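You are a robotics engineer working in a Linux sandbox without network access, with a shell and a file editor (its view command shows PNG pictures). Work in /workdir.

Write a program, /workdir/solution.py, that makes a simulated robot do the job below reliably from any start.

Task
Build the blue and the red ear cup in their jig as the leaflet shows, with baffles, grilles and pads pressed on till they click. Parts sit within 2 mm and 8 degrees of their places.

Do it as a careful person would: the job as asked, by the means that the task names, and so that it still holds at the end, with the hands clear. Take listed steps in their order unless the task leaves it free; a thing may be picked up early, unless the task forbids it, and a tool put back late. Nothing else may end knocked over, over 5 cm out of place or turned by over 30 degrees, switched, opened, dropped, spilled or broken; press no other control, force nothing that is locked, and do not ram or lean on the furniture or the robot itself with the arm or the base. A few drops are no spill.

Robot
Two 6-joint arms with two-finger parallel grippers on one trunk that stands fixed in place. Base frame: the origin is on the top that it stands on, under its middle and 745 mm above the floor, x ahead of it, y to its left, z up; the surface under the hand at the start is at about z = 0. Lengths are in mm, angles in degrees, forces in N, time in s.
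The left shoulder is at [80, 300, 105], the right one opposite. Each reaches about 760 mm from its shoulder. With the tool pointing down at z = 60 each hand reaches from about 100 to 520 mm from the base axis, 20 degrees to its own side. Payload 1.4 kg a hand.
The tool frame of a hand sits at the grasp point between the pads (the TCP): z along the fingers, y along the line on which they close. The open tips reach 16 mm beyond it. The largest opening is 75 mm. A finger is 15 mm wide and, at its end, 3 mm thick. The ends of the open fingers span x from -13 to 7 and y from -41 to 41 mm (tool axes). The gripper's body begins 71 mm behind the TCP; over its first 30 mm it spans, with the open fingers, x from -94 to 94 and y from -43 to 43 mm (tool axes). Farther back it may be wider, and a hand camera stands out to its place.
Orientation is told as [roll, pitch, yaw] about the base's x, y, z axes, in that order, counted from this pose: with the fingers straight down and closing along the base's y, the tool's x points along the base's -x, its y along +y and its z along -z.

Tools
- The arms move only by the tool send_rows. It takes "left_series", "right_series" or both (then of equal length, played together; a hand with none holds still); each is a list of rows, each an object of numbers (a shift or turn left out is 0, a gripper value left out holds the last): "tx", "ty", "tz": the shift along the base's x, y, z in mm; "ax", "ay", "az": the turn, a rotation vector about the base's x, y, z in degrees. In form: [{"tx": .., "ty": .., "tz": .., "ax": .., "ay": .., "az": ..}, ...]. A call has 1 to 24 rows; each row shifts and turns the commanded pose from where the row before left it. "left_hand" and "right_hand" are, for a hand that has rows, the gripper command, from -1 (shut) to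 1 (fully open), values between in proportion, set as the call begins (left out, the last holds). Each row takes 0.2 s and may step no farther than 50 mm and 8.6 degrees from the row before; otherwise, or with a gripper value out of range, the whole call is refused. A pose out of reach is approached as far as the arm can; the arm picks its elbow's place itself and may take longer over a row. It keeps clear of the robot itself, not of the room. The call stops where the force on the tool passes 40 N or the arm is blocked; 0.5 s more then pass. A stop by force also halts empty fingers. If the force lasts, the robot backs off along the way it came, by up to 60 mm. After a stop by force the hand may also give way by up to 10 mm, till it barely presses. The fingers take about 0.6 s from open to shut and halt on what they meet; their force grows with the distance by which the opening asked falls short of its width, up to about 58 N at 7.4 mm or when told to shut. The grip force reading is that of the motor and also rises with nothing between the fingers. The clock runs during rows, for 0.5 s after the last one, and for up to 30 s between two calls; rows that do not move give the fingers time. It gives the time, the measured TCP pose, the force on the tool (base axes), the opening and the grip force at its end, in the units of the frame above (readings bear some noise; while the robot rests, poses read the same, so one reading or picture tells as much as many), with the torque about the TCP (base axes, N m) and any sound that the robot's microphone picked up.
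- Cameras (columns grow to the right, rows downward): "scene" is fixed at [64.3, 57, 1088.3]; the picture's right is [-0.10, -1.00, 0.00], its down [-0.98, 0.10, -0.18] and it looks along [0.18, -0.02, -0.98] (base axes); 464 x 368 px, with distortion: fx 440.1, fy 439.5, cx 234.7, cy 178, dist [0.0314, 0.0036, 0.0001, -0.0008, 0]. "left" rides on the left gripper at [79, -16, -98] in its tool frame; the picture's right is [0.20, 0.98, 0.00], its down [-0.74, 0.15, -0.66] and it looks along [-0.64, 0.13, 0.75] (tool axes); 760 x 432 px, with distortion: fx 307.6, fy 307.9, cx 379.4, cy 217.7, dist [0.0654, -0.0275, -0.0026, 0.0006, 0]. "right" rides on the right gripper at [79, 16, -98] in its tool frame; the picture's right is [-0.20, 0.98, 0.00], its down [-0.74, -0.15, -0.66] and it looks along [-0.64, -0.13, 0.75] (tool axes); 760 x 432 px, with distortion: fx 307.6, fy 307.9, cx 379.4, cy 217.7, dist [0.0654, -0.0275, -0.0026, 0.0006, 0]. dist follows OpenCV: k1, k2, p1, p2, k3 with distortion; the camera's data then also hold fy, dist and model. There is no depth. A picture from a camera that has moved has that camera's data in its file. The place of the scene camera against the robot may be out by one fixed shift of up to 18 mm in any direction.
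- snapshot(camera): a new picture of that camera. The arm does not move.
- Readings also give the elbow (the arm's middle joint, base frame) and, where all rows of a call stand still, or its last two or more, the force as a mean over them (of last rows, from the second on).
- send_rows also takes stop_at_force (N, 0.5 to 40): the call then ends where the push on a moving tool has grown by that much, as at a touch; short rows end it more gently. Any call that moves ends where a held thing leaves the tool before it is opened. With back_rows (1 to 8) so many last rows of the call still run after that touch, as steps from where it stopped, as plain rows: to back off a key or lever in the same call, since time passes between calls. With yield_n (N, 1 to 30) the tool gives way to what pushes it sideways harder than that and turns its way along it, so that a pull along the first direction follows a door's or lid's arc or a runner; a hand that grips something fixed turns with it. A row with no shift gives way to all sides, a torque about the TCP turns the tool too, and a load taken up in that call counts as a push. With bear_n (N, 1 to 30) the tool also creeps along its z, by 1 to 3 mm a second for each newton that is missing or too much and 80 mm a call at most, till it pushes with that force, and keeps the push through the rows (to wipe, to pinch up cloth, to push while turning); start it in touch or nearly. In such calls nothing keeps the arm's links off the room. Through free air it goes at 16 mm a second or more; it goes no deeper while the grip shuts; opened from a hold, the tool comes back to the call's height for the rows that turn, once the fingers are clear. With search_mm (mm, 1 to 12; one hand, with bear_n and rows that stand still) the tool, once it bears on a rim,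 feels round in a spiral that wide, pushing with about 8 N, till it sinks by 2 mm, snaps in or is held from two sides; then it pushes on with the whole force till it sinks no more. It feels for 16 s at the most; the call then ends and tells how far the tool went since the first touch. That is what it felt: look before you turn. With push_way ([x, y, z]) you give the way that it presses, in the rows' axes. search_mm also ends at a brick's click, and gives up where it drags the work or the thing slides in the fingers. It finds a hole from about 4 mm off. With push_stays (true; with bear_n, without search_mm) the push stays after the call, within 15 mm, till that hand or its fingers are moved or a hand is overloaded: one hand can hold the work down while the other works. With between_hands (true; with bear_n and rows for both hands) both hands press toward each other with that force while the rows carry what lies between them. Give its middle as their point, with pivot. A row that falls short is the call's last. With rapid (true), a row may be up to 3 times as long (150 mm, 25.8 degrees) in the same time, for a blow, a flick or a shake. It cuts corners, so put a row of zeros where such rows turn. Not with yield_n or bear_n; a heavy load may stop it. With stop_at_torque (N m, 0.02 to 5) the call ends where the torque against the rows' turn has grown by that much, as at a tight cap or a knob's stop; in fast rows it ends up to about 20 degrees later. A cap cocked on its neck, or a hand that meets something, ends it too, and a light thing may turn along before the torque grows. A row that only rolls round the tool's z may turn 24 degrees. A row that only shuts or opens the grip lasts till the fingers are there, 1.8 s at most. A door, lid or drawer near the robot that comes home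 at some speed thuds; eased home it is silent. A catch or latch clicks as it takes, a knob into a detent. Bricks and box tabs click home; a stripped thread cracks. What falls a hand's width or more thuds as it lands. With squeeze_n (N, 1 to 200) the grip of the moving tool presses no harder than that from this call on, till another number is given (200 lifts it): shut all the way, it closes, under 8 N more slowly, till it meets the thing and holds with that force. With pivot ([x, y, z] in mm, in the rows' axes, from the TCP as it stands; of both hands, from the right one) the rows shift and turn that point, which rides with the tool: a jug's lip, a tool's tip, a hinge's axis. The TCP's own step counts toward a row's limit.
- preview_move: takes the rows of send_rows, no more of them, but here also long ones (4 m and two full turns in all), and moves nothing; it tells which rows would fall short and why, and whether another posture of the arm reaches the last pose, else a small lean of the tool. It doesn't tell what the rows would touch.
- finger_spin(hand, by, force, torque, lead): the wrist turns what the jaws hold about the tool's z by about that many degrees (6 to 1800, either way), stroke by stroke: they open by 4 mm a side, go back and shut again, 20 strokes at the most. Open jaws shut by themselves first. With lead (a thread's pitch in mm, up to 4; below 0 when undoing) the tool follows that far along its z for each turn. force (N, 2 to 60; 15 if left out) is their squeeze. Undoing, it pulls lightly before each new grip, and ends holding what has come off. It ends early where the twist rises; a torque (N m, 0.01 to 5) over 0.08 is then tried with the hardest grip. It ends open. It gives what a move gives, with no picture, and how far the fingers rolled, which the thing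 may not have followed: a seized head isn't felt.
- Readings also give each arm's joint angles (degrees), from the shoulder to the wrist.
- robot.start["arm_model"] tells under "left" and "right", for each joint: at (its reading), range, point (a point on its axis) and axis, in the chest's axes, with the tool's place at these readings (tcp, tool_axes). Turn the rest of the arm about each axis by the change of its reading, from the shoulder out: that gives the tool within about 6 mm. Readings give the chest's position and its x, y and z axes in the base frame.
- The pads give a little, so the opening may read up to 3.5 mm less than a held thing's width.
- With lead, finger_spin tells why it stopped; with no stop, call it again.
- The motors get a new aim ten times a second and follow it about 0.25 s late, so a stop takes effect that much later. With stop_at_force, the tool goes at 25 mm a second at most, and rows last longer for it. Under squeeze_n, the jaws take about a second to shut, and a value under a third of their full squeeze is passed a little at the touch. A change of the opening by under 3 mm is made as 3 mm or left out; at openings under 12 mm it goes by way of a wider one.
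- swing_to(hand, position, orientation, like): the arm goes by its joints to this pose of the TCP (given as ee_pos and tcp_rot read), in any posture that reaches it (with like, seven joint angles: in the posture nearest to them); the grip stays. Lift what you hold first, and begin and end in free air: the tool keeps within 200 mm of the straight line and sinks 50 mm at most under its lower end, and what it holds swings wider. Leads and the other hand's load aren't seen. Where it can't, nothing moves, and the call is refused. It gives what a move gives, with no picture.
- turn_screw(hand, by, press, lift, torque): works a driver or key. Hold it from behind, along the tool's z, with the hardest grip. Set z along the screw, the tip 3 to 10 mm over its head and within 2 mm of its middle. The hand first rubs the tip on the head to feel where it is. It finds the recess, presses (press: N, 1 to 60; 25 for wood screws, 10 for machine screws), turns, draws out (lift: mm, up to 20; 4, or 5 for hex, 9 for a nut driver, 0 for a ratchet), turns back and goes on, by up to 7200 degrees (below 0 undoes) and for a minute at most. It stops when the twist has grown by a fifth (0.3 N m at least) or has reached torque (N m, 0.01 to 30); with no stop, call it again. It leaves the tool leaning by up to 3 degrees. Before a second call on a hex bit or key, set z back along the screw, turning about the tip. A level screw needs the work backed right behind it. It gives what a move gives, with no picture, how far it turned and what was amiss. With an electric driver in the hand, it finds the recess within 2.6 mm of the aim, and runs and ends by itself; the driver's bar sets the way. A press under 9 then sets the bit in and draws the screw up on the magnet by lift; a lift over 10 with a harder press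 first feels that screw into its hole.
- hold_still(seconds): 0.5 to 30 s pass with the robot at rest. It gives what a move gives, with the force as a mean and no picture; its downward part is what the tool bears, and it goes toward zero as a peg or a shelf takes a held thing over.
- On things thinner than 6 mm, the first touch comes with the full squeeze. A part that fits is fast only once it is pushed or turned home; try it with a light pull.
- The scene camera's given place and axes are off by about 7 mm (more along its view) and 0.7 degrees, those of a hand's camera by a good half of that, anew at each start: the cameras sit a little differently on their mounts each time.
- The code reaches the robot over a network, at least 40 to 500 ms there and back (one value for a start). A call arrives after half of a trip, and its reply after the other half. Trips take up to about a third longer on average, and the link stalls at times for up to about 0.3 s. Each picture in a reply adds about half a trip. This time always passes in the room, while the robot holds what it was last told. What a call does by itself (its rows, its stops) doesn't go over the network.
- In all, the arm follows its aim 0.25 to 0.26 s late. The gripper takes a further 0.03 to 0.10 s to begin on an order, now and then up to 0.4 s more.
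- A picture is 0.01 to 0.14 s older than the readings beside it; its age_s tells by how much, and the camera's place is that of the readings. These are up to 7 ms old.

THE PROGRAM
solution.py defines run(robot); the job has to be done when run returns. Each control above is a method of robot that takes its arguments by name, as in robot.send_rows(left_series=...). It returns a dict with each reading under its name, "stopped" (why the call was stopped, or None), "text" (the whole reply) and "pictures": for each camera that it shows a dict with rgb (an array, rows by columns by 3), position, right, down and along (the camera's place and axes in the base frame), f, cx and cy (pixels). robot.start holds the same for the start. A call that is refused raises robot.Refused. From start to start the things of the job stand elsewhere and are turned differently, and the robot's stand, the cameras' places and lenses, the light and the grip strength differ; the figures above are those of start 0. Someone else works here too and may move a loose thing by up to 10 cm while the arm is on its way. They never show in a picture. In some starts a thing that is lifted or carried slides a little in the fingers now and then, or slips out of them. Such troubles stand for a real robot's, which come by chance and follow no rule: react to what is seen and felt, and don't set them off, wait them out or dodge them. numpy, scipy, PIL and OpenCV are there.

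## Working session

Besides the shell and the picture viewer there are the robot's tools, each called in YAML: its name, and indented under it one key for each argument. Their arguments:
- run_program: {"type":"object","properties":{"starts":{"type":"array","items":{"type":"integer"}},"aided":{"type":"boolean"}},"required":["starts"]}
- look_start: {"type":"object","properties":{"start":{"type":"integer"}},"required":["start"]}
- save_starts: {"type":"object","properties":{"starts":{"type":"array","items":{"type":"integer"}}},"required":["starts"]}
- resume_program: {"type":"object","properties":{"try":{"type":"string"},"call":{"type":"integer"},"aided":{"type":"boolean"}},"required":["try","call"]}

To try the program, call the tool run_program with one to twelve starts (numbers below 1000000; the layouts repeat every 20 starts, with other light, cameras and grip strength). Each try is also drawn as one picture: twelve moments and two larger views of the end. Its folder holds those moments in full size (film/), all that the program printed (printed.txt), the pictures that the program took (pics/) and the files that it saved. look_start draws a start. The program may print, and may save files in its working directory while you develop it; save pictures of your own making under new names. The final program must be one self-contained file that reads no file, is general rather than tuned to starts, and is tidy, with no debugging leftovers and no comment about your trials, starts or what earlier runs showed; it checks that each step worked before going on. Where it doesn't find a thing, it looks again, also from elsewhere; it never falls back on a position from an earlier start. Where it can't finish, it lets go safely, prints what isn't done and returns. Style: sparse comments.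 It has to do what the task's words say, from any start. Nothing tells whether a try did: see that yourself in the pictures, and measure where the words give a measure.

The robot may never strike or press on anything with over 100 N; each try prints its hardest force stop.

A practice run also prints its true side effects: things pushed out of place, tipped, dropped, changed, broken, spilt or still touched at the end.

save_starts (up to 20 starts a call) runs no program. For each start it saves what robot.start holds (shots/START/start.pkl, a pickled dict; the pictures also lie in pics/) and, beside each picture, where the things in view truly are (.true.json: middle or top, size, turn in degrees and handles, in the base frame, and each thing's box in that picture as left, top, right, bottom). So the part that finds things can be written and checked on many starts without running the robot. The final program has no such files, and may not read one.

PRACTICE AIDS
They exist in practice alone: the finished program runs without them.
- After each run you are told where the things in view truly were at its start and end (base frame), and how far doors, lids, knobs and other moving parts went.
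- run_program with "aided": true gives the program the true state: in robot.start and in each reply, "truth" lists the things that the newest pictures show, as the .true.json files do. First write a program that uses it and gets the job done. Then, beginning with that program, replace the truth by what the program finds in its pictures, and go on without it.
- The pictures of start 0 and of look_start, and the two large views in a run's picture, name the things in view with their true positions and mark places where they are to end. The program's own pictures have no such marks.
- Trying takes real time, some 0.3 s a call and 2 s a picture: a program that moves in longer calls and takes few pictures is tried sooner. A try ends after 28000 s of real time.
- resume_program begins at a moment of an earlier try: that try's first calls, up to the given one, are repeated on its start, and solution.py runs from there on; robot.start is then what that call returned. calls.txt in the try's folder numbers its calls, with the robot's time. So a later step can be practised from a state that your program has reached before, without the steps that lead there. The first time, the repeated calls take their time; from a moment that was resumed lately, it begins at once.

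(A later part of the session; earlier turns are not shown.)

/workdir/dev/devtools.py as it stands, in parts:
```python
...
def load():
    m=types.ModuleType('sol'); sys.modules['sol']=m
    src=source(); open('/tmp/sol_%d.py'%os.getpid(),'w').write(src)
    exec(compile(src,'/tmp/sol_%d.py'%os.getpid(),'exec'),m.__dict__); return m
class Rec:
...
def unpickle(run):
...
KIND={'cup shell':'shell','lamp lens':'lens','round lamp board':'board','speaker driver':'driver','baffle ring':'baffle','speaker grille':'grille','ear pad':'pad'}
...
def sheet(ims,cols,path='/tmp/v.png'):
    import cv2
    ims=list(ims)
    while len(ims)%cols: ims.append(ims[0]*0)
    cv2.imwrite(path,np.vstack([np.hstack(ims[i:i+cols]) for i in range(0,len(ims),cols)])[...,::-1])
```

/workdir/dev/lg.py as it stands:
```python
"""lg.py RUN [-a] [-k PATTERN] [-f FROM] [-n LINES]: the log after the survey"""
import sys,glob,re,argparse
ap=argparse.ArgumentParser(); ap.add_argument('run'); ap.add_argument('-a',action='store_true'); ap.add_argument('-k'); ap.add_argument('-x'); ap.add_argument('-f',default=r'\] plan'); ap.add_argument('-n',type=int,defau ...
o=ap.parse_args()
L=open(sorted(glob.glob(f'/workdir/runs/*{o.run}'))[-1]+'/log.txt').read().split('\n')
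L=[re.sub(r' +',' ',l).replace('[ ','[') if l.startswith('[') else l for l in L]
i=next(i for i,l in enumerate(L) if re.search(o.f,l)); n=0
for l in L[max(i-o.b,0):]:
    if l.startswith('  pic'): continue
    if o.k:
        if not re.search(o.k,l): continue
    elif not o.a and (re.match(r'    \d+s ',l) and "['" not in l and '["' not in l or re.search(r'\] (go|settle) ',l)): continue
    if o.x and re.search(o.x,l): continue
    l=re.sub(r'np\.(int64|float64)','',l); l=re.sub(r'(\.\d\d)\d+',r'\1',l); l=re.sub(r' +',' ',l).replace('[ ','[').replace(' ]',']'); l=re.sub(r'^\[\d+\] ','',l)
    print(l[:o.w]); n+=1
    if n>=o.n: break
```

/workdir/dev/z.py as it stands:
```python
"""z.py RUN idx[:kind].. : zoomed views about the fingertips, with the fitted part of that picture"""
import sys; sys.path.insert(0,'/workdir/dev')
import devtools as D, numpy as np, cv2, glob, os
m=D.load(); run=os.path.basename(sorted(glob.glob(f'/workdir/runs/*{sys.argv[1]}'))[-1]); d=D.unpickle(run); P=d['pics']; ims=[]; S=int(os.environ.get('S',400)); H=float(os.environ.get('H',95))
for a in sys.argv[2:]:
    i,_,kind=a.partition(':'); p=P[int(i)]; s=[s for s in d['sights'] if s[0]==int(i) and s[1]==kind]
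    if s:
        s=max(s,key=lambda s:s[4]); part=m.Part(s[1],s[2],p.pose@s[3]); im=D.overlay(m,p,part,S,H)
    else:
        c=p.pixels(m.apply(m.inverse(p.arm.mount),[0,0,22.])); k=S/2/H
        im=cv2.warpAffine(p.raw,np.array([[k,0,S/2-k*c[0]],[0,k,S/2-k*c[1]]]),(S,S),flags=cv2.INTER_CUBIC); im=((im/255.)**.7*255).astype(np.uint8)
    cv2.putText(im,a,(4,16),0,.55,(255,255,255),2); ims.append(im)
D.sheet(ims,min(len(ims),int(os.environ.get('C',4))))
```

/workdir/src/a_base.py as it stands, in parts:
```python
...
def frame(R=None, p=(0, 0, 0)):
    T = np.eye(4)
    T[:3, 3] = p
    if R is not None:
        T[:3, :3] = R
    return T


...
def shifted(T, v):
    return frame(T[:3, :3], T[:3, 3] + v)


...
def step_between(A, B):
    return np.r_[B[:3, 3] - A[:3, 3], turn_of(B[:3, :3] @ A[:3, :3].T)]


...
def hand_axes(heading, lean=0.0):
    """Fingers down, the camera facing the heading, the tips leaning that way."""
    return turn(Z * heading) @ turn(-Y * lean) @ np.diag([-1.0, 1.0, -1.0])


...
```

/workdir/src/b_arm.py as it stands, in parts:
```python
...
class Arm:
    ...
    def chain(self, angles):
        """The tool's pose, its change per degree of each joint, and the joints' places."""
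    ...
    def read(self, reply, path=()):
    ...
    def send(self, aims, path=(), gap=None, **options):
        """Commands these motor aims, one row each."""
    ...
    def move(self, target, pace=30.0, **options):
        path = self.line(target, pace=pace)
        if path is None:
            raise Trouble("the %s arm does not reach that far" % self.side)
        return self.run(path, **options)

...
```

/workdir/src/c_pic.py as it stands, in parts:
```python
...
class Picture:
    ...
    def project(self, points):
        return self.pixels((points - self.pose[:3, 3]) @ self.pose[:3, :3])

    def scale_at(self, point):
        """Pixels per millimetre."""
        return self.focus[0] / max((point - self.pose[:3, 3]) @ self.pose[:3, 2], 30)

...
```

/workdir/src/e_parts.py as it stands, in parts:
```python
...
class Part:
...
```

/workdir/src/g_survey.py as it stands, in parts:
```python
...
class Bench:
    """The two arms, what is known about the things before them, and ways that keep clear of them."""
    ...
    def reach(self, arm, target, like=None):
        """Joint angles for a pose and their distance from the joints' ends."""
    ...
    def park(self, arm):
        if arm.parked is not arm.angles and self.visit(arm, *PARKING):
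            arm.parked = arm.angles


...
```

```bash
cd /workdir; cat > /tmp/t.py <<'E'
import sys; sys.path.insert(0,'/workdir/dev')
import devtools as D, numpy as np, cv2
m=D.load(); d=D.unpickle('014_start21'); ims=[]
for k,p,pose in d['shots']:
    if k in('driver','baffle','grille','pad'):
        part=m.Part(k,'blue',pose); c=p.project(part.middle); S=400; h=(part.shape.radius+8)*p.scale_at(part.middle); s=S/2/h
        im=cv2.warpAffine(p.raw,np.array([[s,0,S/2-s*c[0]],[0,s,S/2-s*c[1]]]),(S,S),flags=cv2.INTER_CUBIC)[60:340]; ims.append(((im/255.)**.55*255).astype(np.uint8))
D.sheet(ims,4)
E
python /tmp/t.py
```

```text
(no output)
```

View /tmp/v.png

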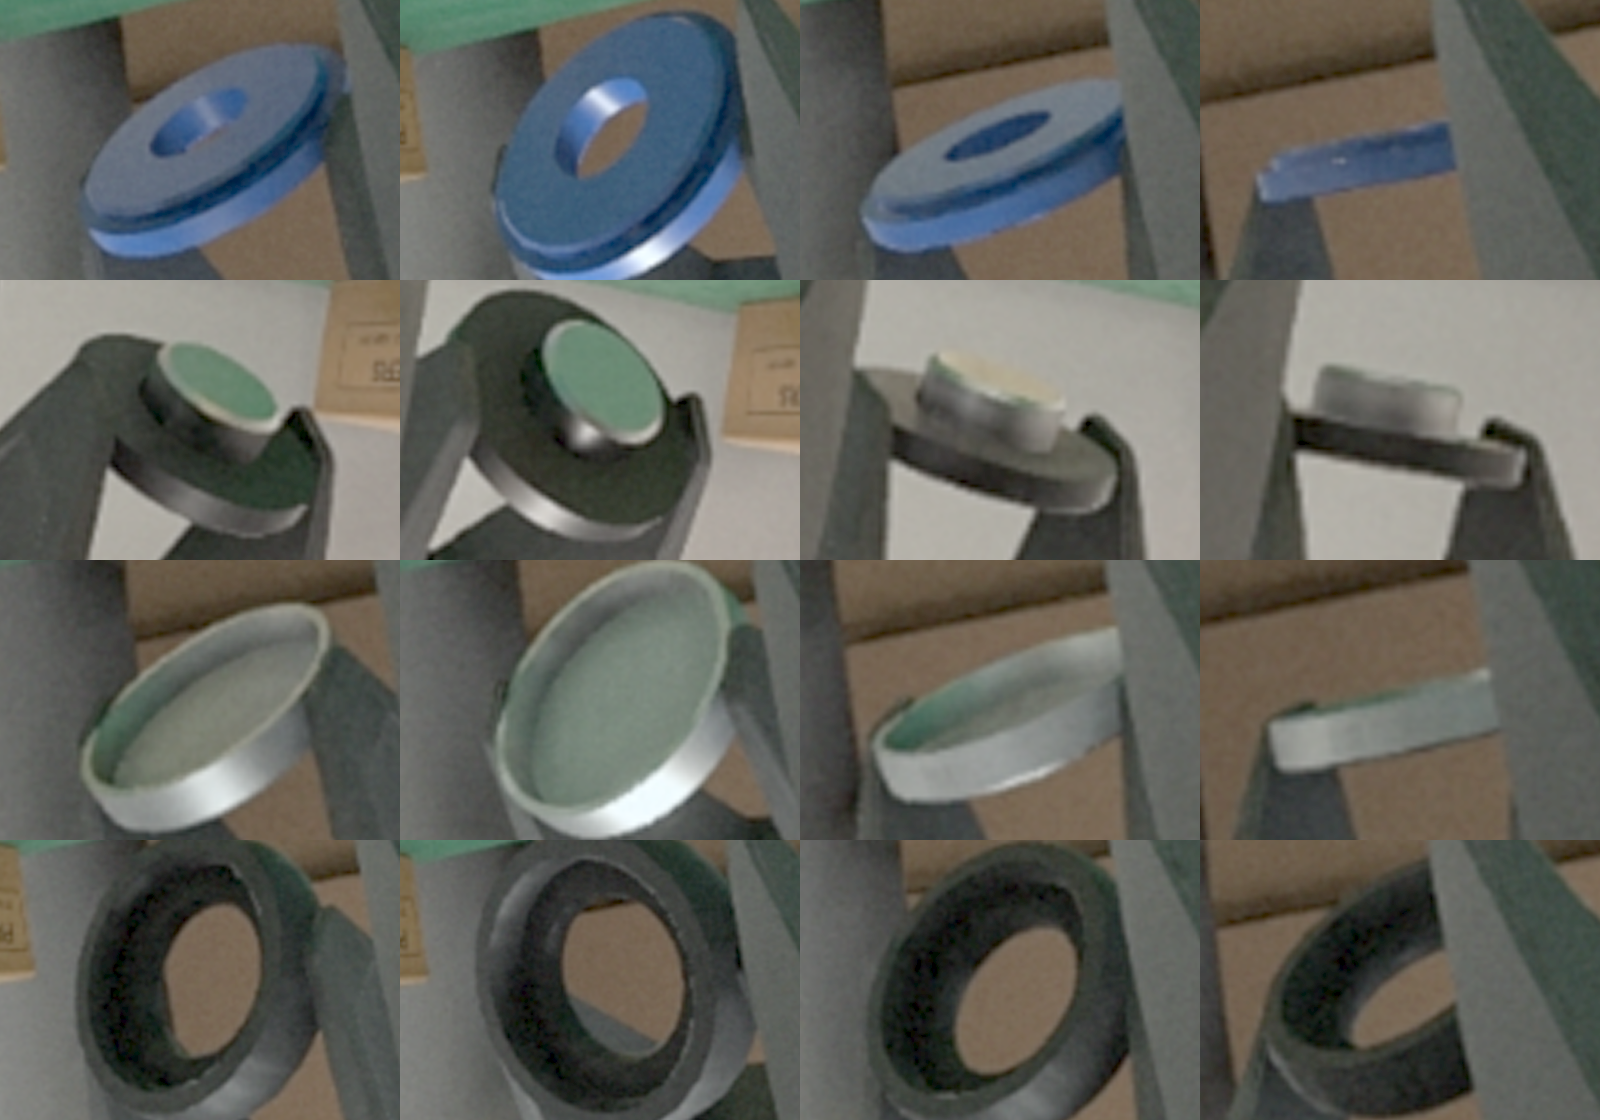

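```bash
cd /workdir; python dev/lg.py start22 -a -f 'TROUBLE' -b 14 -n 34 -w 330 | cut -c1-330; python dev/lg.py start21 -a -f 'TROUBLE the right arm does' -b 6 -n 40 -w 150 -x 'sight (shell|baffle)|anchor'
```

```text
go right [295. -500. 52.] 30.57 18
 sight driver pic 55 agr 0.70 at [294.8 -502. 33.4] tilt 0.2 moved [0.2 -0.2 -0.] TRUE [292.0, -500.0, 34.0] t1 y95.0
 260s r n4 tip [294.7 -502. 15.4] F [0. 0.1 2.7] gap 39.0 
 261s r n2 tip [296.9 -498.9 10.4] F [0.4 -0.2 -1.5] gap 39.0 
settle right 1 [-0.92 -1.75 -0.11 0.06 0.25 -0.06]
 263s r n5 tip [295.5 -498.3 8.3] F [-2.6 2.8 3.9] gap 39.0 
 264s r n4 tip [295.2 -498. 7.2] F [1.4 0. -1.5] gap 46.1 {'right_hand': 0.22} 
 266s r n8 tip [295.2 -498.1 41.1] F [0.4 0.6 -3.9] gap 46.1 
 sight driver pic 56 agr 0.90 at [294.6 -497.6 5.8] tilt 0.5 moved [-0.8 1. -0.] TRUE [293.0, -495.0, 6.0] t0 y96.0
plan shell red [171. -288. 12.] 3.2 ('right', (75), 4)
 275s r n14 tip [202.3 -302. 70.3] F [2.4 -0.9 1.8] gap 70.1 {'right_hand': 0.86} 
 276s r n5 tip [183.1 -290.9 60.8] F [2.6 -0.7 3.3] gap 70.1 {'right_hand': 0.86} ["right hand out of reach, approached as far as the arm can: row 3 (row 3: the arm would meet the robot's body; short by 12.0 mm and 7.0 degrees)"]
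TROUBLE the right arm was stopped (out of reach)
plan shell red [171. -288. 12.] 3.9 ('right', (300), 0)
go right [171. -287. 70.] 16.30 None
go right [171. -287. 60.] 18.71 None
go right [171. -287. 50.] 21.20 None
TROUBLE there is no clear way to a shell
plan shell red [171. -288. 12.] 6.2 ('right', (75), 4)
go right [171. -288. 70.] 16.16 None
go right [171. -288. 60.] 18.53 None
go right [171. -288. 50.] 20.99 None
TROUBLE there is no clear way to a shell
plan shell red [171. -288. 12.] 6.9 ('right', (300), 0)
go right [171. -287. 70.] 16.30 None
go right [171. -287. 60.] 18.71 None
go right [171. -287. 50.] 21.20 None
TROUBLE there is no clear way to a shell
plan shell red [171. -288. 12.] 9.2 ('right', (75), 4)
plan aside shell [171. -288. 12.] 4.3 ('right', (15), -22, array([220., -523., 0.]))
 316s r n11 tip [165.3 -285.6 52.7] F [-4.5 0.5 -1.5] gap 70.1 {'right_hand': 0.86} 
go right [174. -286. 71.] 10.38 9
 sight shell pic 57 agr 0.85 at [172. -287. 11.6] tilt 0.1 moved [0.8 0.7 -0.2] TRUE [171.0, -287.0, 12.0] t0 y-80.0
 317s r n5 tip [162.5 -287.3 36.9] F [0.3 2.2 2.4] gap 70.1 ["right hand out of reach, approached as far as the arm can: row 3 (row 3: the arm would meet the robot's body; short by 7.0 mm and 0.0 degrees)"]
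 sight driver pic 264 agr 0.53 at [298.6 -135.3 39.6] tilt 17.3 moved [0.1 0.2 -0.] TRUE [299.0, -136.0, 42.0] t16 y72.0
 sight driver pic 264 agr 0.41 at [299.6 -135.2 39.7] tilt 12.6 moved [0.4 -0.4 0.4] TRUE [299.0, -136.0, 42.0] t16 y72.0
 sight driver pic 264 agr 0.32 at [297.9 -135.5 40.7] tilt 28.3 moved [-0.4 0.4 0.8] TRUE [299.0, -136.0, 42.0] t16 y72.0
 sight driver pic 264 agr 0.33 at [301.5 -134.1 40.4] tilt 4.2 moved [2.2 0.7 1.] TRUE [299.0, -136.0, 42.0] t16 y72.0
 sight driver pic 264 agr 0.25 at [296.3 -136.6 39.6] tilt 40.7 moved [-1.8 -0.6 -0.7] TRUE [299.0, -136.0, 42.0] t16 y72.0
rests driver [0.62 -0.45 5.13] 17.3 -0.72 19.55
TROUBLE the right arm does not reach that far
 1978s r n4 tip [307.7 -129.5 44.5] F [0.3 -0.5 -0.6] gap 38.3 
 1980s r n9 tip [195.3 -36.2 16.8] F [-1.3 -0.9 1.2] gap 38.3 
go right [199. -38. 51.] 17.97 7
 sight driver pic 265 agr 0.70 at [195.4 -36.1 15.] tilt 1.0 moved [0.1 0.1 0.] TRUE [195.0, -38.0, 17.0] t2 y96.0
 1982s r n2 tip [194.8 -35.6 5.5] F [0.4 2.3 3.2] gap 38.3 
 1982s r n2 tip [201. -39.6 5.5] F [0.9 -3.8 5.6] gap 38.3 
 1983s r n2 tip [197. -37.1 5.2] F [-0.5 0.8 8.8] gap 38.3 
 1984s r n2 tip [196. -36.5 5.1] F [-1.3 -3.2 6.4] gap 38.3 
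 1985s r n2 tip [198.4 -37.8 5.2] F [-1.6 -3.7 7.6] gap 38.3 
 1986s r n2 tip [198.7 -38. 5.2] F [-2.2 -2.8 6.5] gap 38.3 
 1987s r n2 tip [199. -38.1 5.2] F [-2.1 -1.7 6.7] gap 38.3 
 1988s r n2 tip [198.9 -38.1 5.2] F [-2. -3.3 6.3] gap 38.3 
 1989s r n2 tip [198.8 -38. 5.2] F [-2.1 -3.6 7.9] gap 38.3 
 1990s r n2 tip [198.9 -38.1 5.2] F [-2.5 -2.8 7.5] gap 38.3 
settle right 9 [-1.17 -1.58 4.15 0.61 -0.64 0.26]
 1992s r n5 tip [198.8 -38.2 4.9] F [-0.8 -3.1 14.5] gap 38.3 
 1993s r n4 tip [199.5 -37.7 2.] F [-1.3 -0.7 8.] gap 46.4 {'right_hand': 0.22} 
 1995s r n8 tip [199.5 -36.7 21.] F [-0.7 -0.9 -3.9] gap 46.4 
 sight driver pic 266 agr 0.64 at [198.9 -39.3 3.5] tilt 5.5 moved [-0.5 -0.9 0.1] TRUE [199.0, -42.0, 6.0] t0 y96.0
plan driver red [199. -39. 4.] 1.7 ('right', (322.79), 4)
 2003s r n8 tip [201.5 -38.1 30.3] F [0.9 2.1 1.5] gap 54.5 {'right_hand': 0.43} 
go right [201. -40. 63.] 21.37 6
 sight driver pic 267 agr 0.57 at [199.6 -38.4 3.9] tilt 3.9 moved [0.9 1. 0.4] TRUE [199.0, -42.0, 6.0] t0 y96.0
 2004s r n4 tip [203.9 -34.5 7.8] F [2.3 2.2 1.7] gap 54.5 
 sight driver pic 268 agr 0.56 at [200.5 -38.6 4.3] tilt 2.6 moved [1. -0.1 0.3] TRUE [199.0, -42.0, 6.0] t0 y96.0
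 2005s r n2 tip [202.1 -36.5 1.7] F [5.1 5.6 4.3] gap 54.2 
 2006s r n2 tip [201.4 -36.3 1.8] F [-1.3 -1.4 8.2] gap 54.2 
 2007s r n2 tip [201.5 -36.8 2.1] F [-2.3 -2.7 7.4] gap 54.2 
 2008s r n2 tip [201.2 -36.6 2.1] F [-0.6 -0.1 8.5] gap 54.2 
 2009s r n2 tip [201.3 -36.6 2.1] F [-1.2 -0.9 8.5] gap 54.2 
 2010s r n2 tip [201.3 -36.6 2.1] F [-1.8 -0.8 8.2] gap 54.2 
 2011s r n2 tip [201.3 -36.6 2.1] F [-1.2 -1.1 7.9] gap 54.2 
 2012s r n2 tip [201.4 -36.7 2.1] F [-2. -0.2 7.9] gap 54.2 
```

```bash
cd /workdir; cat > /tmp/t.py <<'E'
import sys; sys.path.insert(0,'/workdir/dev')
import devtools as D, numpy as np
np.set_printoptions(precision=1,suppress=True,linewidth=200)
m=D.load(); d=D.unpickle('018_start21'); b=d['bench']
for arm in b.arms:
    S=[s for s in d['sends'] if s[0]==arm.side]; out=[]
    for side,aim,before,ang,F,M,t in S:
        if np.linalg.norm(F)<2.5: out.append(np.r_[t,m.step_between(arm.chain(ang+m.FRICTION.mean(0))[0],arm.chain(aim)[0])])
    out=np.array(out)
    for c in np.array_split(out,10): print(arm.side,len(c),c[0,0],np.median(c,0))
E
python /tmp/t.py; grep -o "\['.*\|\[\".*" runs/018_start21/log.txt | sed 's/[0-9.]\+/N/g' | sort | uniq -c
```

```text
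left 22 33.2 [189.2  -0.1   0.   -0.6   0.1   0.1   0. ]
left 22 293.8 [343.9  -0.1  -0.1  -0.4   0.    0.1  -0. ]
left 22 391.1 [405.9  -0.    0.   -0.3   0.    0.   -0. ]
left 22 419.9 [433.2  -0.    0.   -0.2   0.   -0.    0. ]
left 22 464.4 [475.8   0.   -0.   -0.   -0.   -0.   -0. ]
left 21 904.5 [930.2  -0.2   0.   -0.4   0.    0.   -0. ]
left 21 1035.5 [1081.5   -0.     0.1   -0.4    0.1    0.    -0. ]
left 21 1102.4 [1149.7   -0.3    0.4   -0.1    0.1    0.    -0. ]
left 21 1206.3 [1258.5    0.1    0.1    0.2    0.     0.    -0. ]
left 21 1313.6 [1340.1   -0.1    0.1    0.3    0.     0.    -0. ]
right 39 140.7 [545.   -0.    0.   -0.1  -0.    0.    0. ]
right 39 575.0 [618.   -0.1  -0.   -0.1  -0.    0.    0. ]
right 39 662.8 [702.7  -0.1  -0.   -0.1  -0.    0.   -0. ]
right 38 756.7 [777.2  -0.1  -0.   -0.1  -0.   -0.   -0. ]
right 38 828.2 [957.8  -0.1   0.   -0.3  -0.    0.    0. ]
right 38 1410.6 [1468.5    0.    -0.     0.     0.     0.    -0. ]
right 38 1506.2 [1524.6   -0.     0.     0.     0.    -0.    -0. ]
right 38 1562.8 [1581.5   -0.1   -0.     0.    -0.     0.    -0. ]
right 38 1620.2 [1681.5   -0.1   -0.     0.     0.    -0.    -0. ]
right 38 1731.3 [1792.6   -0.1   -0.1    0.    -0.     0.    -0. ]
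      2 ['heard: snap']
      2 ['right hand out of reach, approached as far as the arm can: row N (row N: joint N at its end (N is at the shoulder); short by N mm and N degrees)']
```

```bash
cd /workdir; grep -n -B5 -A12 "out of reach" runs/018_start21/log.txt | grep -v "sight\|anchor" | cut -c1-250 | head -40;  python dev/lg.py start21 -a -f 'TROUBLE the right arm does' -b 45 -n 40 -w 130 -x 'sight|anchor' | head -24
```

```text
3096-[1938] dipped 0 [1.46 0.14 5.82] [-4.3 -2.8  3.4]
3097-    1966s r n6 tip [ 299.6 -134.2   42.1] F [-3.3 -3.   5.7] gap 38.3  
3098-[1941] dipped 0 [1.28 0.11 6.1 ] [-3.3 -3.   5.7]
3099-    1971s r n19 tip [ 299.4 -134.5   42.1] F [-1.2 -0.5  7. ] gap 38.3  
3100-[1948] dipped 1.0 [ 0.99 -0.25  6.1 ] [-1.2 -0.5  7. ]
3101:    1973s r n19 tip [ 299.3 -134.7   41.4] F [-4.2 -2.8  5.7] gap 38.3  ['right hand out of reach, approached as far as the arm can: row 7 (row 7: joint 4 at its end (1 is at the shoulder); short by 3.0 mm and 1.0 degrees)']
3102-[1951] dipped 2.5 [ 0.8  -0.58  5.41] [-4.2 -2.8  5.7]
3103-    1975s r n6 tip [ 299.2 -134.3   40.7] F [-2.6 -0.3 17.3] gap 38.3  
3104-[1954] borne [ 0.7 -0.2  4.8] [-2.6 -0.3 17.3]
3105-    1976s r n4 tip [ 299.3 -134.7   40.6] F [-1.3 -2.   9.6] gap 38.3  
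3106-  pic 264 right
--
3731-[2499] dipped 0 [-1.82 -0.42  9.63] [-0.6 -0.4 14.1]
3732-    2323s r n8 tip [ 298.3 -133.9   40.8] F [ 0.8 -0.3 14.8] gap 38.3  
3733-[2502] dipped 0 [-2.05 -0.56  9.95] [ 0.8 -0.3 14.8]
3734-    2328s r n20 tip [ 297.7 -134.    41. ] F [ 1.1 -0.4 14.1] gap 38.3  
3735-[2511] dipped 1.0 [-2.71 -0.64 10.28] [ 1.1 -0.4 14.1]
3736:    2332s r n21 tip [ 296.5 -134.2   40. ] F [ 9.7  5.7 17.4] gap 38.3  ['right hand out of reach, approached as far as the arm can: row 15 (row 15: joint 4 at its end (1 is at the shoulder); short by 6.0 mm and 2.0 degrees)']
3737-[2518] dipped 2.5 [-3.98 -0.88  9.32] [ 9.7  5.7 17.4]
3738-  pic 300 right
3742-[2519] rests driver [-1.72 -0.49 10.26] 29.4 -2.41 21.96
3743-[2519] TROUBLE the right arm does not reach that far
3744-    2333s r n4 tip [ 303.5 -128.9   40.6] F [3.4 1.8 3.8] gap 38.3  
3745-    2336s r n11 tip [185.8 -37.3   1.2] F [ 0.3 -1.   5.7] gap 38.3  
3746-[2526] go right [199. -38.  48.] 31.076414829674462 9
3747-  pic 301 right
 1947s r n2 tip [299.3 -134.5 45.8] F [-3.7 -2.6 -2.] gap 38.3 
 1948s r n2 tip [299.2 -134.1 45.9] F [-5.1 -3.7 -1.9] gap 38.3 
 1949s r n2 tip [299.7 -134.4 45.9] F [-3.4 -3.6 -1.8] gap 38.3 
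 1950s r n2 tip [298.8 -134.3 46.3] F [-6.5 -3.2 -1.2] gap 38.3 
 1951s r n2 tip [299.1 -134.3 46.5] F [-5.3 -3.7 -1.5] gap 38.3 
 1952s r n2 tip [299.1 -134.2 46.5] F [-3.4 -3.9 -1.3] gap 38.3 
 1953s r n2 tip [299.3 -134.5 46.6] F [-2.7 -3.4 -0.4] gap 38.3 
 1954s r n2 tip [299.3 -134.1 46.6] F [-4.2 -3.4 -0.9] gap 38.3 
settle right 9 [-0.48 -0.49 -0.98 8. -12.5 -2.19]
aim [0.78 0.47 0.] 10.56 14.5
 1955s r n2 tip [299.8 -134. 46.9] F [-3.4 -3.5 -2.] gap 38.3 
 1956s r n2 tip [299.8 -134. 46.8] F [-3.9 -3.2 -1.6] gap 38.3 
 1957s r n2 tip [299.1 -134.3 46.6] F [-2.8 -2.7 -3.4] gap 38.3 
 1958s r n2 tip [299.1 -134.3 46.6] F [-3.6 -3.9 -2.2] gap 38.3 
 1959s r n2 tip [299.1 -134.2 46.8] F [-2.4 -2.7 -1.] gap 38.3 
 1960s r n2 tip [299.2 -134.3 46.8] F [-3.7 -3.1 -1.1] gap 38.3 
 1961s r n2 tip [299.1 -134.2 46.8] F [-3.8 -4. -2.4] gap 38.3 
 1962s r n2 tip [300. -133.8 49.4] F [-5.5 -4.4 -1.4] gap 38.3 
 1963s r n2 tip [300. -133.9 46.8] F [-4.2 -2.5 -1.9] gap 38.3 
settle right 9 [-1.22 -0.77 -1.14 7.72 -12.23 -2.64]
 1965s r n7 tip [299.6 -134.2 41.9] F [-4.3 -2.8 3.4] gap 38.3 
dipped 0 [1.46 0.14 5.82] [-4.3 -2.8 3.4]
 1966s r n6 tip [299.6 -134.2 42.1] F [-3.3 -3. 5.7] gap 38.3 
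dipped 0 [1.28 0.11 6.1] [-3.3 -3. 5.7]
```

```bash
cd /workdir; cat > solution.py <<'E'
import sys; sys.path.insert(0,'/workdir/dev')
import devtools, traceback, numpy as np
def run(robot):
    m=devtools.load(); rec=devtools.Rec(m,robot); b=m.Bench(robot)
    for a in b.arms: a.move(m.shifted(a.pose,[-130,0,35]))
    arm=b.arms[1]; b.park(arm)
    def prev(path):
        poses=[arm.chain(a)[0] for a in [arm.aim]+path]
        rows=[dict(zip(("tx","ty","tz","ax","ay","az"),map(float,m.step_between(a,c)))) for a,c in zip(poses,poses[1:])]
        return robot.preview_move(right_series=rows)['text']
    n=0
    for lean in (-20,-10,0,10,20):
        line=''
        for twist in (0,30,60,90,110):
            least=None
            for r in range(200,70,-10):
                ang,mg=b.reach(arm,m.frame(m.hand_axes(twist,lean),arm.foot+[r,0,25]))
                if mg<1: why='j'; break
                t=prev([arm.aim+(ang-arm.aim)*k/4 for k in(1,2,3,4)])
                if 'every row' not in t:
                    why='c'; n+=1
                    if n in(1,6): print(t)
                    break
                least=r; why=''
            line+=f' {least}{why}'
        print(lean,line)
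    def show(tag):
        r=arm.send([arm.aim]*2); print(tag,m.step_between(arm.chain(arm.angles)[0],arm.chain(arm.aim)[0]),arm.force)
    show('before')
    r=robot.send_rows(right_series=[dict(tz=20,tx=10)]*2); arm.read(r); show('desync')
    T=arm.chain(arm.angles)[0]
    r=robot.swing_to(hand='right',position=[float(v) for v in r['right_ee_pos']],orientation=[float(v) for v in r['right_tcp_rot']],like=r['right_joint angles'])
    print([l for l in r['text'].split('\n') if not l.startswith(('left_','chest'))]); a0=arm.angles; arm.read(r); print(arm.angles-a0); arm.aim=a0.copy(); show('resync')
    for k in range(4):
        arm.move(m.shifted(arm.pose,[0,0,(-1)**k*15]),rest=2); print(arm.aim-arm.angles)
    r=robot.send_rows(right_series=[dict(tz=2)]*4,stop_at_force=0.5); print(r['stopped'])
E
```

```text
(no output)
```

run_program:
  starts: [22]

```text
start 22: the program crashed; ended at 37 s after 196 calls; force stops 0; side effects: none; picture: runs/019_start22/film.png
truly, at the start (base frame, mm): cup shell middle [400.0, 428.0, 12.0], turned 16.0 degrees; lamp lens middle [465.0, -130.0, 5.0], turned 83.0 degrees; round lamp board middle [229.0, 399.0, 7.0], turned -12.0 degrees; speaker driver middle [437.0, 37.0, 6.0], turned -153.0 degrees; cup shell middle [171.0, -287.0, 12.0], turned -80.0 degrees; lamp lens middle [475.0, -212.0, 5.0], turned -151.0 degrees; round lamp board middle [468.0, -451.0, 7.0], turned -99.0 degrees; speaker driver middle [322.0, -133.0, 14.0], turned -149.0 degrees; baffle ring middle [399.0, 310.0, 18.0], turned -90.0 degrees; speaker grille middle [397.0, 181.0, 10.0], turned -92.0 degrees; ear pad middle [211.0, -23.0, 8.0], turned 59.0 degrees; baffle ring middle [399.0, -380.0, 18.0], turned -90.0 degrees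; speaker grille middle [317.0, -385.0, 16.0], turned -90.0 degrees; ear pad middle [291.0, -229.0, 14.0], turned 126.0 degrees; small pad carton middle [657.0, 445.0, 50.0], turned -92.0 degrees; leaflet middle [611.0, -54.0, 133.0], turned -92.0 degrees
truly, at the end (base frame, mm): cup shell middle [400.0, 428.0, 12.0], turned 16.0 degrees; lamp lens middle [465.0, -130.0, 5.0], turned 83.0 degrees; round lamp board middle [229.0, 399.0, 7.0], turned -12.0 degrees; speaker driver middle [437.0, 37.0, 6.0], turned -153.0 degrees; cup shell middle [171.0, -287.0, 12.0], turned -80.0 degrees; lamp lens middle [475.0, -212.0, 5.0], turned -151.0 degrees; round lamp board middle [468.0, -451.0, 7.0], turned -99.0 degrees; speaker driver middle [322.0, -133.0, 14.0], turned -149.0 degrees; baffle ring middle [399.0, 310.0, 18.0], turned -90.0 degrees; speaker grille middle [397.0, 181.0, 10.0], turned -92.0 degrees; ear pad middle [211.0, -23.0, 8.0], turned 59.0 degrees; baffle ring middle [399.0, -380.0, 18.0], turned -90.0 degrees; speaker grille middle [317.0, -385.0, 16.0], turned -90.0 degrees; ear pad middle [291.0, -229.0, 14.0], turned 126.0 degrees; small pad carton middle [657.0, 445.0, 50.0], turned -92.0 degrees; small driver carton middle [657.0, -505.0, 50.0], turned -95.0 degrees
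right hand would fall short: row 4 (row 4: the arm would meet the robot's body; short by 3.0 mm and 0.0 degrees; no clear posture reaches the last pose from here; it does with the tool turned by [-14.0, 0.0, 5.0] degrees about the base axes)
-20  130c 130c 110c 130c 140c
right hand would fall short: row 4 (row 4: the arm would meet the robot's body; short by 4.0 mm and 0.0 degrees; no clear posture reaches the last pose from here; it does with the tool turned by [-15.0, 0.0, 3.0] degrees about the base axes)
-10  150c 150c 110c 130c 140c
0  170c 160c 120c 130c 140c
10  190c 170c 130c 140c 140c
20  200c 180c 140c 140c 150j
before [-0.27 -2.11  0.66 -0.38 -0.52  0.24] [3.  0.  1.4]
desync [-17.78   0.17 -38.06  -0.17   0.45   0.06] [-5.4 -0.2 -3.7]
['time_s: 35.8', 'right_ee_pos: [273.2, -339.4, 176.9]', 'right_tcp_rot: [-0.3, -1.3, -10.0]', 'right_contact_force: [-0.4, -0.9, -0.1]', 'right_moment: [0.01, 0.04, 0.01]', 'right_finger_gap: 75.0', 'right_grip_force: 0.0', 'right_joint angles: [-10.2, -2.6, 0.0, 95.1, 86.3, 90.3, -0.2]', 'right_elbow: [67.9, -300.7, 368.9]']
[-0.08  0.01 -0.06 -0.26 -0.11 -0.09]
resync [-2.18  0.5   0.01 -0.01  0.55 -0.01] [-0.9 -0.1  0. ]
Traceback (most recent call last):
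  File "solution.py", line 35, in run
    arm.move(m.shifted(arm.pose,[0,0,(-1)**k*15]),rest=2); print(arm.aim-arm.angles)
    ~~~~~~~~^^^^^^^^^^^^^^^^^^^^^^^^^^^^^^^^^^^^^^^^^^^^^
  File "/tmp/sol_4393.py", line 302, in move
    raise Trouble("the %s arm does not reach that far" % self.side)
sol.Trouble: the right arm does not reach that far
```

```bash
cd /workdir; df -h . | tail -1; du -sh runs; ls pics | head -30; ls start0/pics; grep -n "sight board" runs/018_start21/log.txt | sed -n '1,3p;14,16p' | cut -c1-150
```

```text
/dev/vda        252G  3.7G   78G   5% /
1.9G	runs
000_left.json
000_left.png
000_right.json
000_right.png
000_scene.json
000_scene.png
513:  sight board pic 77 agr 0.81 at [325.7 165.6  13.6] tilt 0.7 moved [ 0.3 -0.7 -0. ] TRUE [325.0, 165.0, 13.0] t0 y-112.0
516:  sight board pic 78 agr 0.71 at [325.3 164.9  13.6] tilt 0.5 moved [-0.4 -0.7 -0.1] TRUE [325.0, 165.0, 13.0] t0 y-112.0
531:  sight board pic 79 agr 0.75 at [324.5 165.5  36.2] tilt 0.7 moved [ 0.4 -0.1 -0.3] TRUE [324.0, 164.0, 36.0] t0 y-115.0
575:  sight board pic 82 agr 0.51 at [297.9 -31.9  29.8] tilt 13.6 moved [ 1.3  0.3 -0.6] TRUE [299.0, -33.0, 31.0] t1 y-89.0
576:  sight board pic 82 agr 0.45 at [299.8 -32.2  31.2] tilt 11.6 moved [ 0.2 -0.2  1.1] TRUE [299.0, -33.0, 31.0] t1 y-89.0
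577:  sight board pic 82 agr 0.26 at [296.5 -32.   30. ] tilt 35.9 moved [-0.6  0.2 -0.3] TRUE [299.0, -33.0, 31.0] t1 y-89.0
```

```bash
cd /workdir; cat > dev/tr.py <<'E'
"""tr.py RUN x y [from to]: true things near a place, whenever they change"""
import sys,glob,pickle; sys.path.insert(0,'/workdir/dev')
import devtools as D, numpy as np
m=D.load(); d=pickle.load(open(sorted(glob.glob(f'/workdir/runs/*{sys.argv[1]}'))[-1]+'/data.pkl','rb')); xy=np.array(sys.argv[2:4],float); lo,hi=(map(int,sys.argv[4:6]) if len(sys.argv)>4 else (0,9999)); last={}
for i,T in enumerate(d['truths']):
    out=[]
    for t in T or []:
        if t['name'] in D.KIND and np.linalg.norm(t['centre'][:2]-xy)<25:
            k=D.KIND[t['name']]; s=f"{k} {[int(v) for v in t['centre']]} t{t['tilt']} y{t['yaw']:.0f} z{t['foot_top_z']}"
            if last.get(k)!=s: out.append(s)
            last[k]=s
    if out and lo<=i<=hi: print(i,' | '.join(out))
E
python dev/tr.py start21 297 -136 50 210 | cut -c1-200; python dev/z.py start21 79:board 80:board 81:board 82:board 80 81 82 83
```

```text
56 shell [295, -135, 45] t1 y179 z[32.0, 57.0]
57 shell [297, -137, 27] t1 y179 z[15.0, 40.0]
58 shell [299, -136, 26] t1 y179 z[14.0, 39.0]
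59 shell [297, -137, 20] t1 y179 z[8.0, 33.0]
60 shell [297, -137, 20] t0 y179 z[8.0, 32.0]
72 lens [292, -139, 61] t1 y-115 z[55.0, 67.0]
73 lens [297, -136, 20] t1 y-113 z[15.0, 26.0]
74 lens [298, -137, 21] t1 y-113 z[15.0, 26.0]
75 shell [297, -137, 20] t0 y-180 z[8.0, 32.0] | lens [296, -137, 14] t0 y-113 z[8.0, 19.0]
95 board [298, -137, 62] t1 y-90 z[54.0, 69.0]
96 board [297, -136, 31] t1 y-90 z[23.0, 38.0]
97 board [298, -137, 28] t0 y-90 z[20.0, 35.0]
98 lens [297, -137, 14] t3 y-113 z[8.0, 20.0] | board [298, -137, 22] t3 y-90 z[13.0, 30.0]
99 lens [297, -137, 14] t0 y-113 z[8.0, 19.0] | board [298, -137, 28] t3 y-90 z[20.0, 37.0]
100 board [299, -136, 28] t3 y-91 z[19.0, 36.0]
101 board [298, -135, 28] t3 y-91 z[19.0, 36.0]
102 board [298, -137, 27] t4 y-91 z[19.0, 36.0]
103 lens [297, -137, 14] t3 y-113 z[8.0, 20.0] | board [298, -137, 22] t6 y-91 z[13.0, 31.0]
104 lens [297, -137, 14] t0 y-113 z[8.0, 19.0] | board [299, -136, 29] t5 y-91 z[20.0, 38.0]
105 board [301, -136, 29] t5 y-91 z[20.0, 38.0]
106 board [301, -136, 30] t5 y-92 z[21.0, 39.0]
108 shell [298, -137, 20] t0 y-180 z[8.0, 32.0] | lens [299, -137, 14] t4 y-113 z[8.0, 20.0] | board [300, -137, 22] t7 y-92 z[12.0, 32.0]
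109 lens [299, -137, 14] t0 y-112 z[8.0, 19.0] | board [300, -136, 29] t7 y-92 z[19.0, 39.0]
110 board [302, -135, 30] t6 y-93 z[20.0, 39.0]
111 board [302, -135, 30] t7 y-93 z[20.0, 39.0]
112 board [302, -135, 30] t6 y-92 z[21.0, 40.0]
113 lens [298, -137, 15] t9 y-112 z[8.0, 22.0] | board [300, -136, 22] t9 y-92 z[12.0, 33.0]
114 shell [298, -137, 20] t0 y180 z[8.0, 32.0] | lens [299, -137, 14] t0 y-112 z[8.0, 19.0] | board [302, -135, 30] t8 y-92 z[20.0, 40.0]
115 board [299, -136, 29] t9 y-91 z[19.0, 40.0]
116 board [299, -136, 30] t9 y-91 z[19.0, 40.0]
117 board [300, -136, 28] t9 y-90 z[18.0, 39.0]
118 lens [298, -137, 14] t5 y-112 z[8.0, 21.0] | board [299, -137, 23] t11 y-90 z[12.0, 34.0]
119 lens [298, -137, 14] t0 y-112 z[8.0, 19.0] | board [300, -136, 27] t11 y-90 z[16.0, 38.0]
120 board [300, -136, 29] t11 y-89 z[18.0, 40.0]
121 board [301, -136, 28] t11 y-89 z[17.0, 39.0]
122 board [301, -136, 29] t10 y-89 z[18.0, 40.0]
123 shell [298, -137, 20] t0 y-180 z[8.0, 32.0] | lens [298, -137, 14] t1 y-113 z[8.0, 19.0] | board [299, -137, 23] t13 y-88 z[11.0, 35.0]
124 lens [299, -137, 14] t0 y-113 z[8.0, 19.0]
129 board [298, -137, 60] t10 y-89 z[51.0, 70.0]
130 board [299, -137, 30] t0 y-90 z[22.0, 37.0]
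131 board [298, -136, 28] t1 y-91 z[21.0, 35.0]
132 board [299, -136, 27] t1 y-90 z[20.0, 35.0]
133 lens [298, -137, 14] t1 y-113 z[8.0, 19.0] | board [298, -137, 21] t2 y-91 z[14.0, 29.0]
134 lens [298, -137, 14] t0 y-113 z[8.0, 19.0] | board [298, -137, 21] t0 y-91 z[14.0, 28.0]
148 baffle [294, -135, 60] t2 y-25 z[54.0, 65.0]
149 baffle [297, -137, 42] t1 y-25 z[37.0, 47.0]
150 baffle [298, -137, 40] t1 y-26 z[35.0, 45.0]
151 shell [297, -137, 20] t0 y-180 z[8.0, 32.0] | lens [298, -137, 14] t0 y-112 z[8.0, 19.0] | board [298, -137, 21] t0 y-90 z[14.0, 28.0] | baffle [297, -137, 35] t3 y-26 z[29.0, 41.0]
152 shell [297, -136, 20] t0 y-180 z[8.0, 32.0] | lens [297, -136, 14] t0 y-113 z[8.0, 19.0] | board [297, -136, 21] t0 y-91 z[14.0, 28.0] | baffle [297, -136, 34] t0 y-25 z[30.0, 38.0]
153 baffle [297, -136, 33] t0 y-26 z[29.0, 37.0]
204 driver [295, -136, 60] t1 y70 z[54.0, 67.0]
205 driver [297, -136, 47] t0 y71 z[41.0, 53.0]
206 driver [296, -137, 45] t1 y71 z[39.0, 51.0]
207 shell [296, -137, 20] t0 y-180 z[8.0, 32.0] | lens [296, -137, 14] t0 y-113 z[8.0, 19.0] | board [296, -136, 21] t0 y-91 z[14.0, 28.0] | driver [296, -137, 39] t3 y71 z[31.0, 46.0] | baffle [296, 
208 driver [296, -137, 46] t3 y71 z[39.0, 54.0]
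209 shell [296, -137, 20] t0 y180 z[8.0, 32.0] | board [296, -137, 21] t0 y-91 z[14.0, 28.0] | driver [296, -138, 38] t6 y71 z[30.0, 47.0] | baffle [296, -137, 33] t0 y-26 z[29.0, 37.0]
210 shell [296, -137, 20] t0 y-180 z[8.0, 32.0] | driver [296, -138, 47] t6 y71 z[38.0, 56.0]
```

View /tmp/v.png

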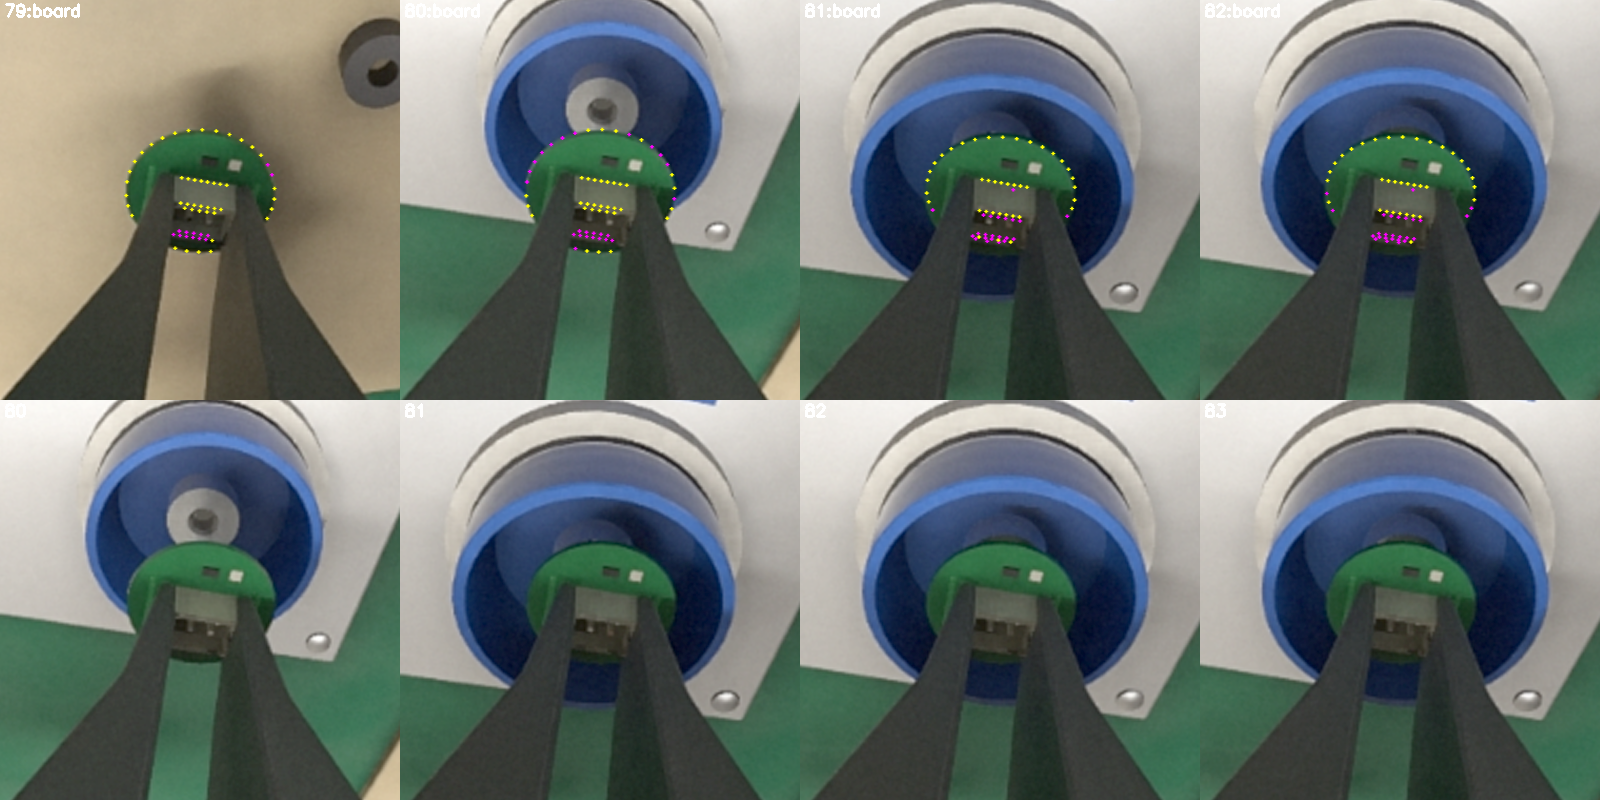

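```bash
cd /workdir; python dev/tr.py start21 297 -136 210 400 | grep -o "^[0-9]*\|board[^|]*\|driver[^|]*" | tr '\n' ' ' | sed 's/ \([0-9]\+ [bd]\)/\n\1/g' | grep board | cut -c1-130 | head; ls runs/00[2-5]*/ runs/002_start1/pics | head -50; ls /tmp/*.png | head -40
```

```text
214 board [296, -137, 21] t0 y-91 z[14.0, 29.0]  driver [296, -138, 38] t7 y70 z[29.0, 48.0] 
215 board [296, -137, 21] t0 y-91 z[14.0, 28.0]  driver [297, -137, 46] t7 y70 z[36.0, 55.0] 
219 board [296, -137, 21] t0 y-91 z[14.0, 29.0]  driver [296, -137, 39] t7 y69 z[29.0, 48.0] 
220 board [297, -136, 21] t0 y-91 z[14.0, 28.0]  driver [298, -136, 45] t7 y69 z[36.0, 55.0] 
224 board [296, -137, 21] t1 y-91 z[14.0, 29.0]  driver [296, -137, 39] t8 y70 z[29.0, 49.0] 
225 board [297, -136, 21] t0 y-91 z[14.0, 28.0]  driver [297, -137, 46] t8 y70 z[37.0, 56.0] 
229 board [297, -137, 21] t0 y-91 z[14.0, 29.0]  driver [297, -138, 39] t9 y69 z[29.0, 50.0] 
230 board [297, -137, 21] t0 y-90 z[14.0, 28.0] 
239 board [297, -137, 21] t0 y-90 z[14.0, 29.0]  driver [297, -138, 38] t4 y70 z[30.0, 46.0] 
240 board [297, -137, 21] t0 y-90 z[14.0, 28.0]  driver [298, -138, 47] t4 y70 z[39.0, 55.0] 
runs/002_start1/:
pics

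runs/002_start1/pics:
000_left.json
000_left.png
000_right.json
000_right.png
000_scene.json
000_scene.png

runs/003_start0/:
calls.txt
film
film.png
pics
printed.txt
solution.py

runs/004_start0/:
calls.txt
data.pkl
film
film.png
pics
printed.txt
solution.py

runs/005_start0/:
calls.txt
data.pkl
film
film.png
pics
printed.txt
solution.py
/tmp/a.png
/tmp/b.png
/tmp/c.png
/tmp/m0.png
/tmp/m1.png
/tmp/map.png
/tmp/s0.png
/tmp/sf_baffle.png
/tmp/sf_board.png
/tmp/sf_driver.png
/tmp/sf_grille.png
/tmp/sf_lens.png
/tmp/sf_pad.png
/tmp/sf_shell.png
/tmp/v.png
/tmp/v2.png
```

```bash
cd /workdir; python dev/tr.py start21 297 -136 240 400 | grep board | sed 's/shell[^|]*| //; s/lens[^|]*| //; s/| baffle.*//' | cut -c1-120 | awk 'NR%2==0' | head -12; for r in runs/00[3-9]* runs/010*; do echo $r $(ls $r/pics | wc -l); done; grep -n "leaflet\|lean" runs/003_start0/solution.py | head
```

```text
244 board [297, -137, 21] t0 y-90 z[14.0, 29.0] | driver [297, -138, 39] t8 y70 z[29.0, 49.0]
249 board [297, -137, 21] t0 y-90 z[14.0, 29.0] | driver [297, -137, 39] t10 y70 z[29.0, 50.0] 
254 board [297, -136, 21] t0 y-91 z[14.0, 29.0] | driver [297, -136, 40] t12 y70 z[29.0, 52.0] 
259 board [298, -136, 21] t0 y-90 z[14.0, 29.0] | driver [297, -136, 41] t14 y70 z[28.0, 54.0] 
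264 board [297, -136, 21] t1 y-91 z[14.0, 29.0] | driver [299, -136, 42] t16 y72 z[28.0, 55.0] 
274 board [298, -138, 21] t0 y-100 z[14.0, 28.0] | driver [295, -138, 43] t0 y93 z[37.0, 49.0]
277 board [298, -138, 21] t0 y-100 z[14.0, 28.0] | driver [296, -138, 44] t5 y93 z[35.0, 52.0]
279 board [299, -138, 21] t0 y-99 z[14.0, 29.0] | driver [296, -138, 43] t4 y94 z[36.0, 51.0] 
283 board [299, -138, 21] t0 y-98 z[14.0, 29.0] | driver [296, -138, 44] t7 y95 z[34.0, 53.0] 
286 board [298, -138, 21] t0 y-98 z[14.0, 29.0] | driver [296, -138, 45] t12 y96 z[33.0, 57.0]
288 board [298, -138, 21] t0 y-99 z[14.0, 28.0] | driver [296, -138, 44] t11 y95 z[33.0, 55.0] 
293 board [298, -138, 21] t0 y-98 z[14.0, 28.0] | driver [296, -138, 45] t16 y95 z[32.0, 58.0]
runs/003_start0 32
runs/004_start0 6
runs/005_start0 82
runs/006_start0 132
runs/006_start4 132
runs/007_start4 6
runs/008_start4 6
runs/009_start4 34
runs/010_start4 178
```

```bash
cd /workdir; python - <<'E'
import cv2,glob,numpy as np
fs=sorted(glob.glob('runs/003_start0/pics/*.png')); ims=[]
for f in fs:
    im=cv2.resize(cv2.imread(f),(380,216)); cv2.putText(im,f[-14:-4],(3,14),0,.5,(0,255,255),1); ims.append(im)
while len(ims)%4: ims.append(ims[0]*0)
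cv2.imwrite('/tmp/v.png',np.vstack([np.hstack(ims[i:i+4]) for i in range(0,len(ims),4)]))
E
```

```text
(no output)
```

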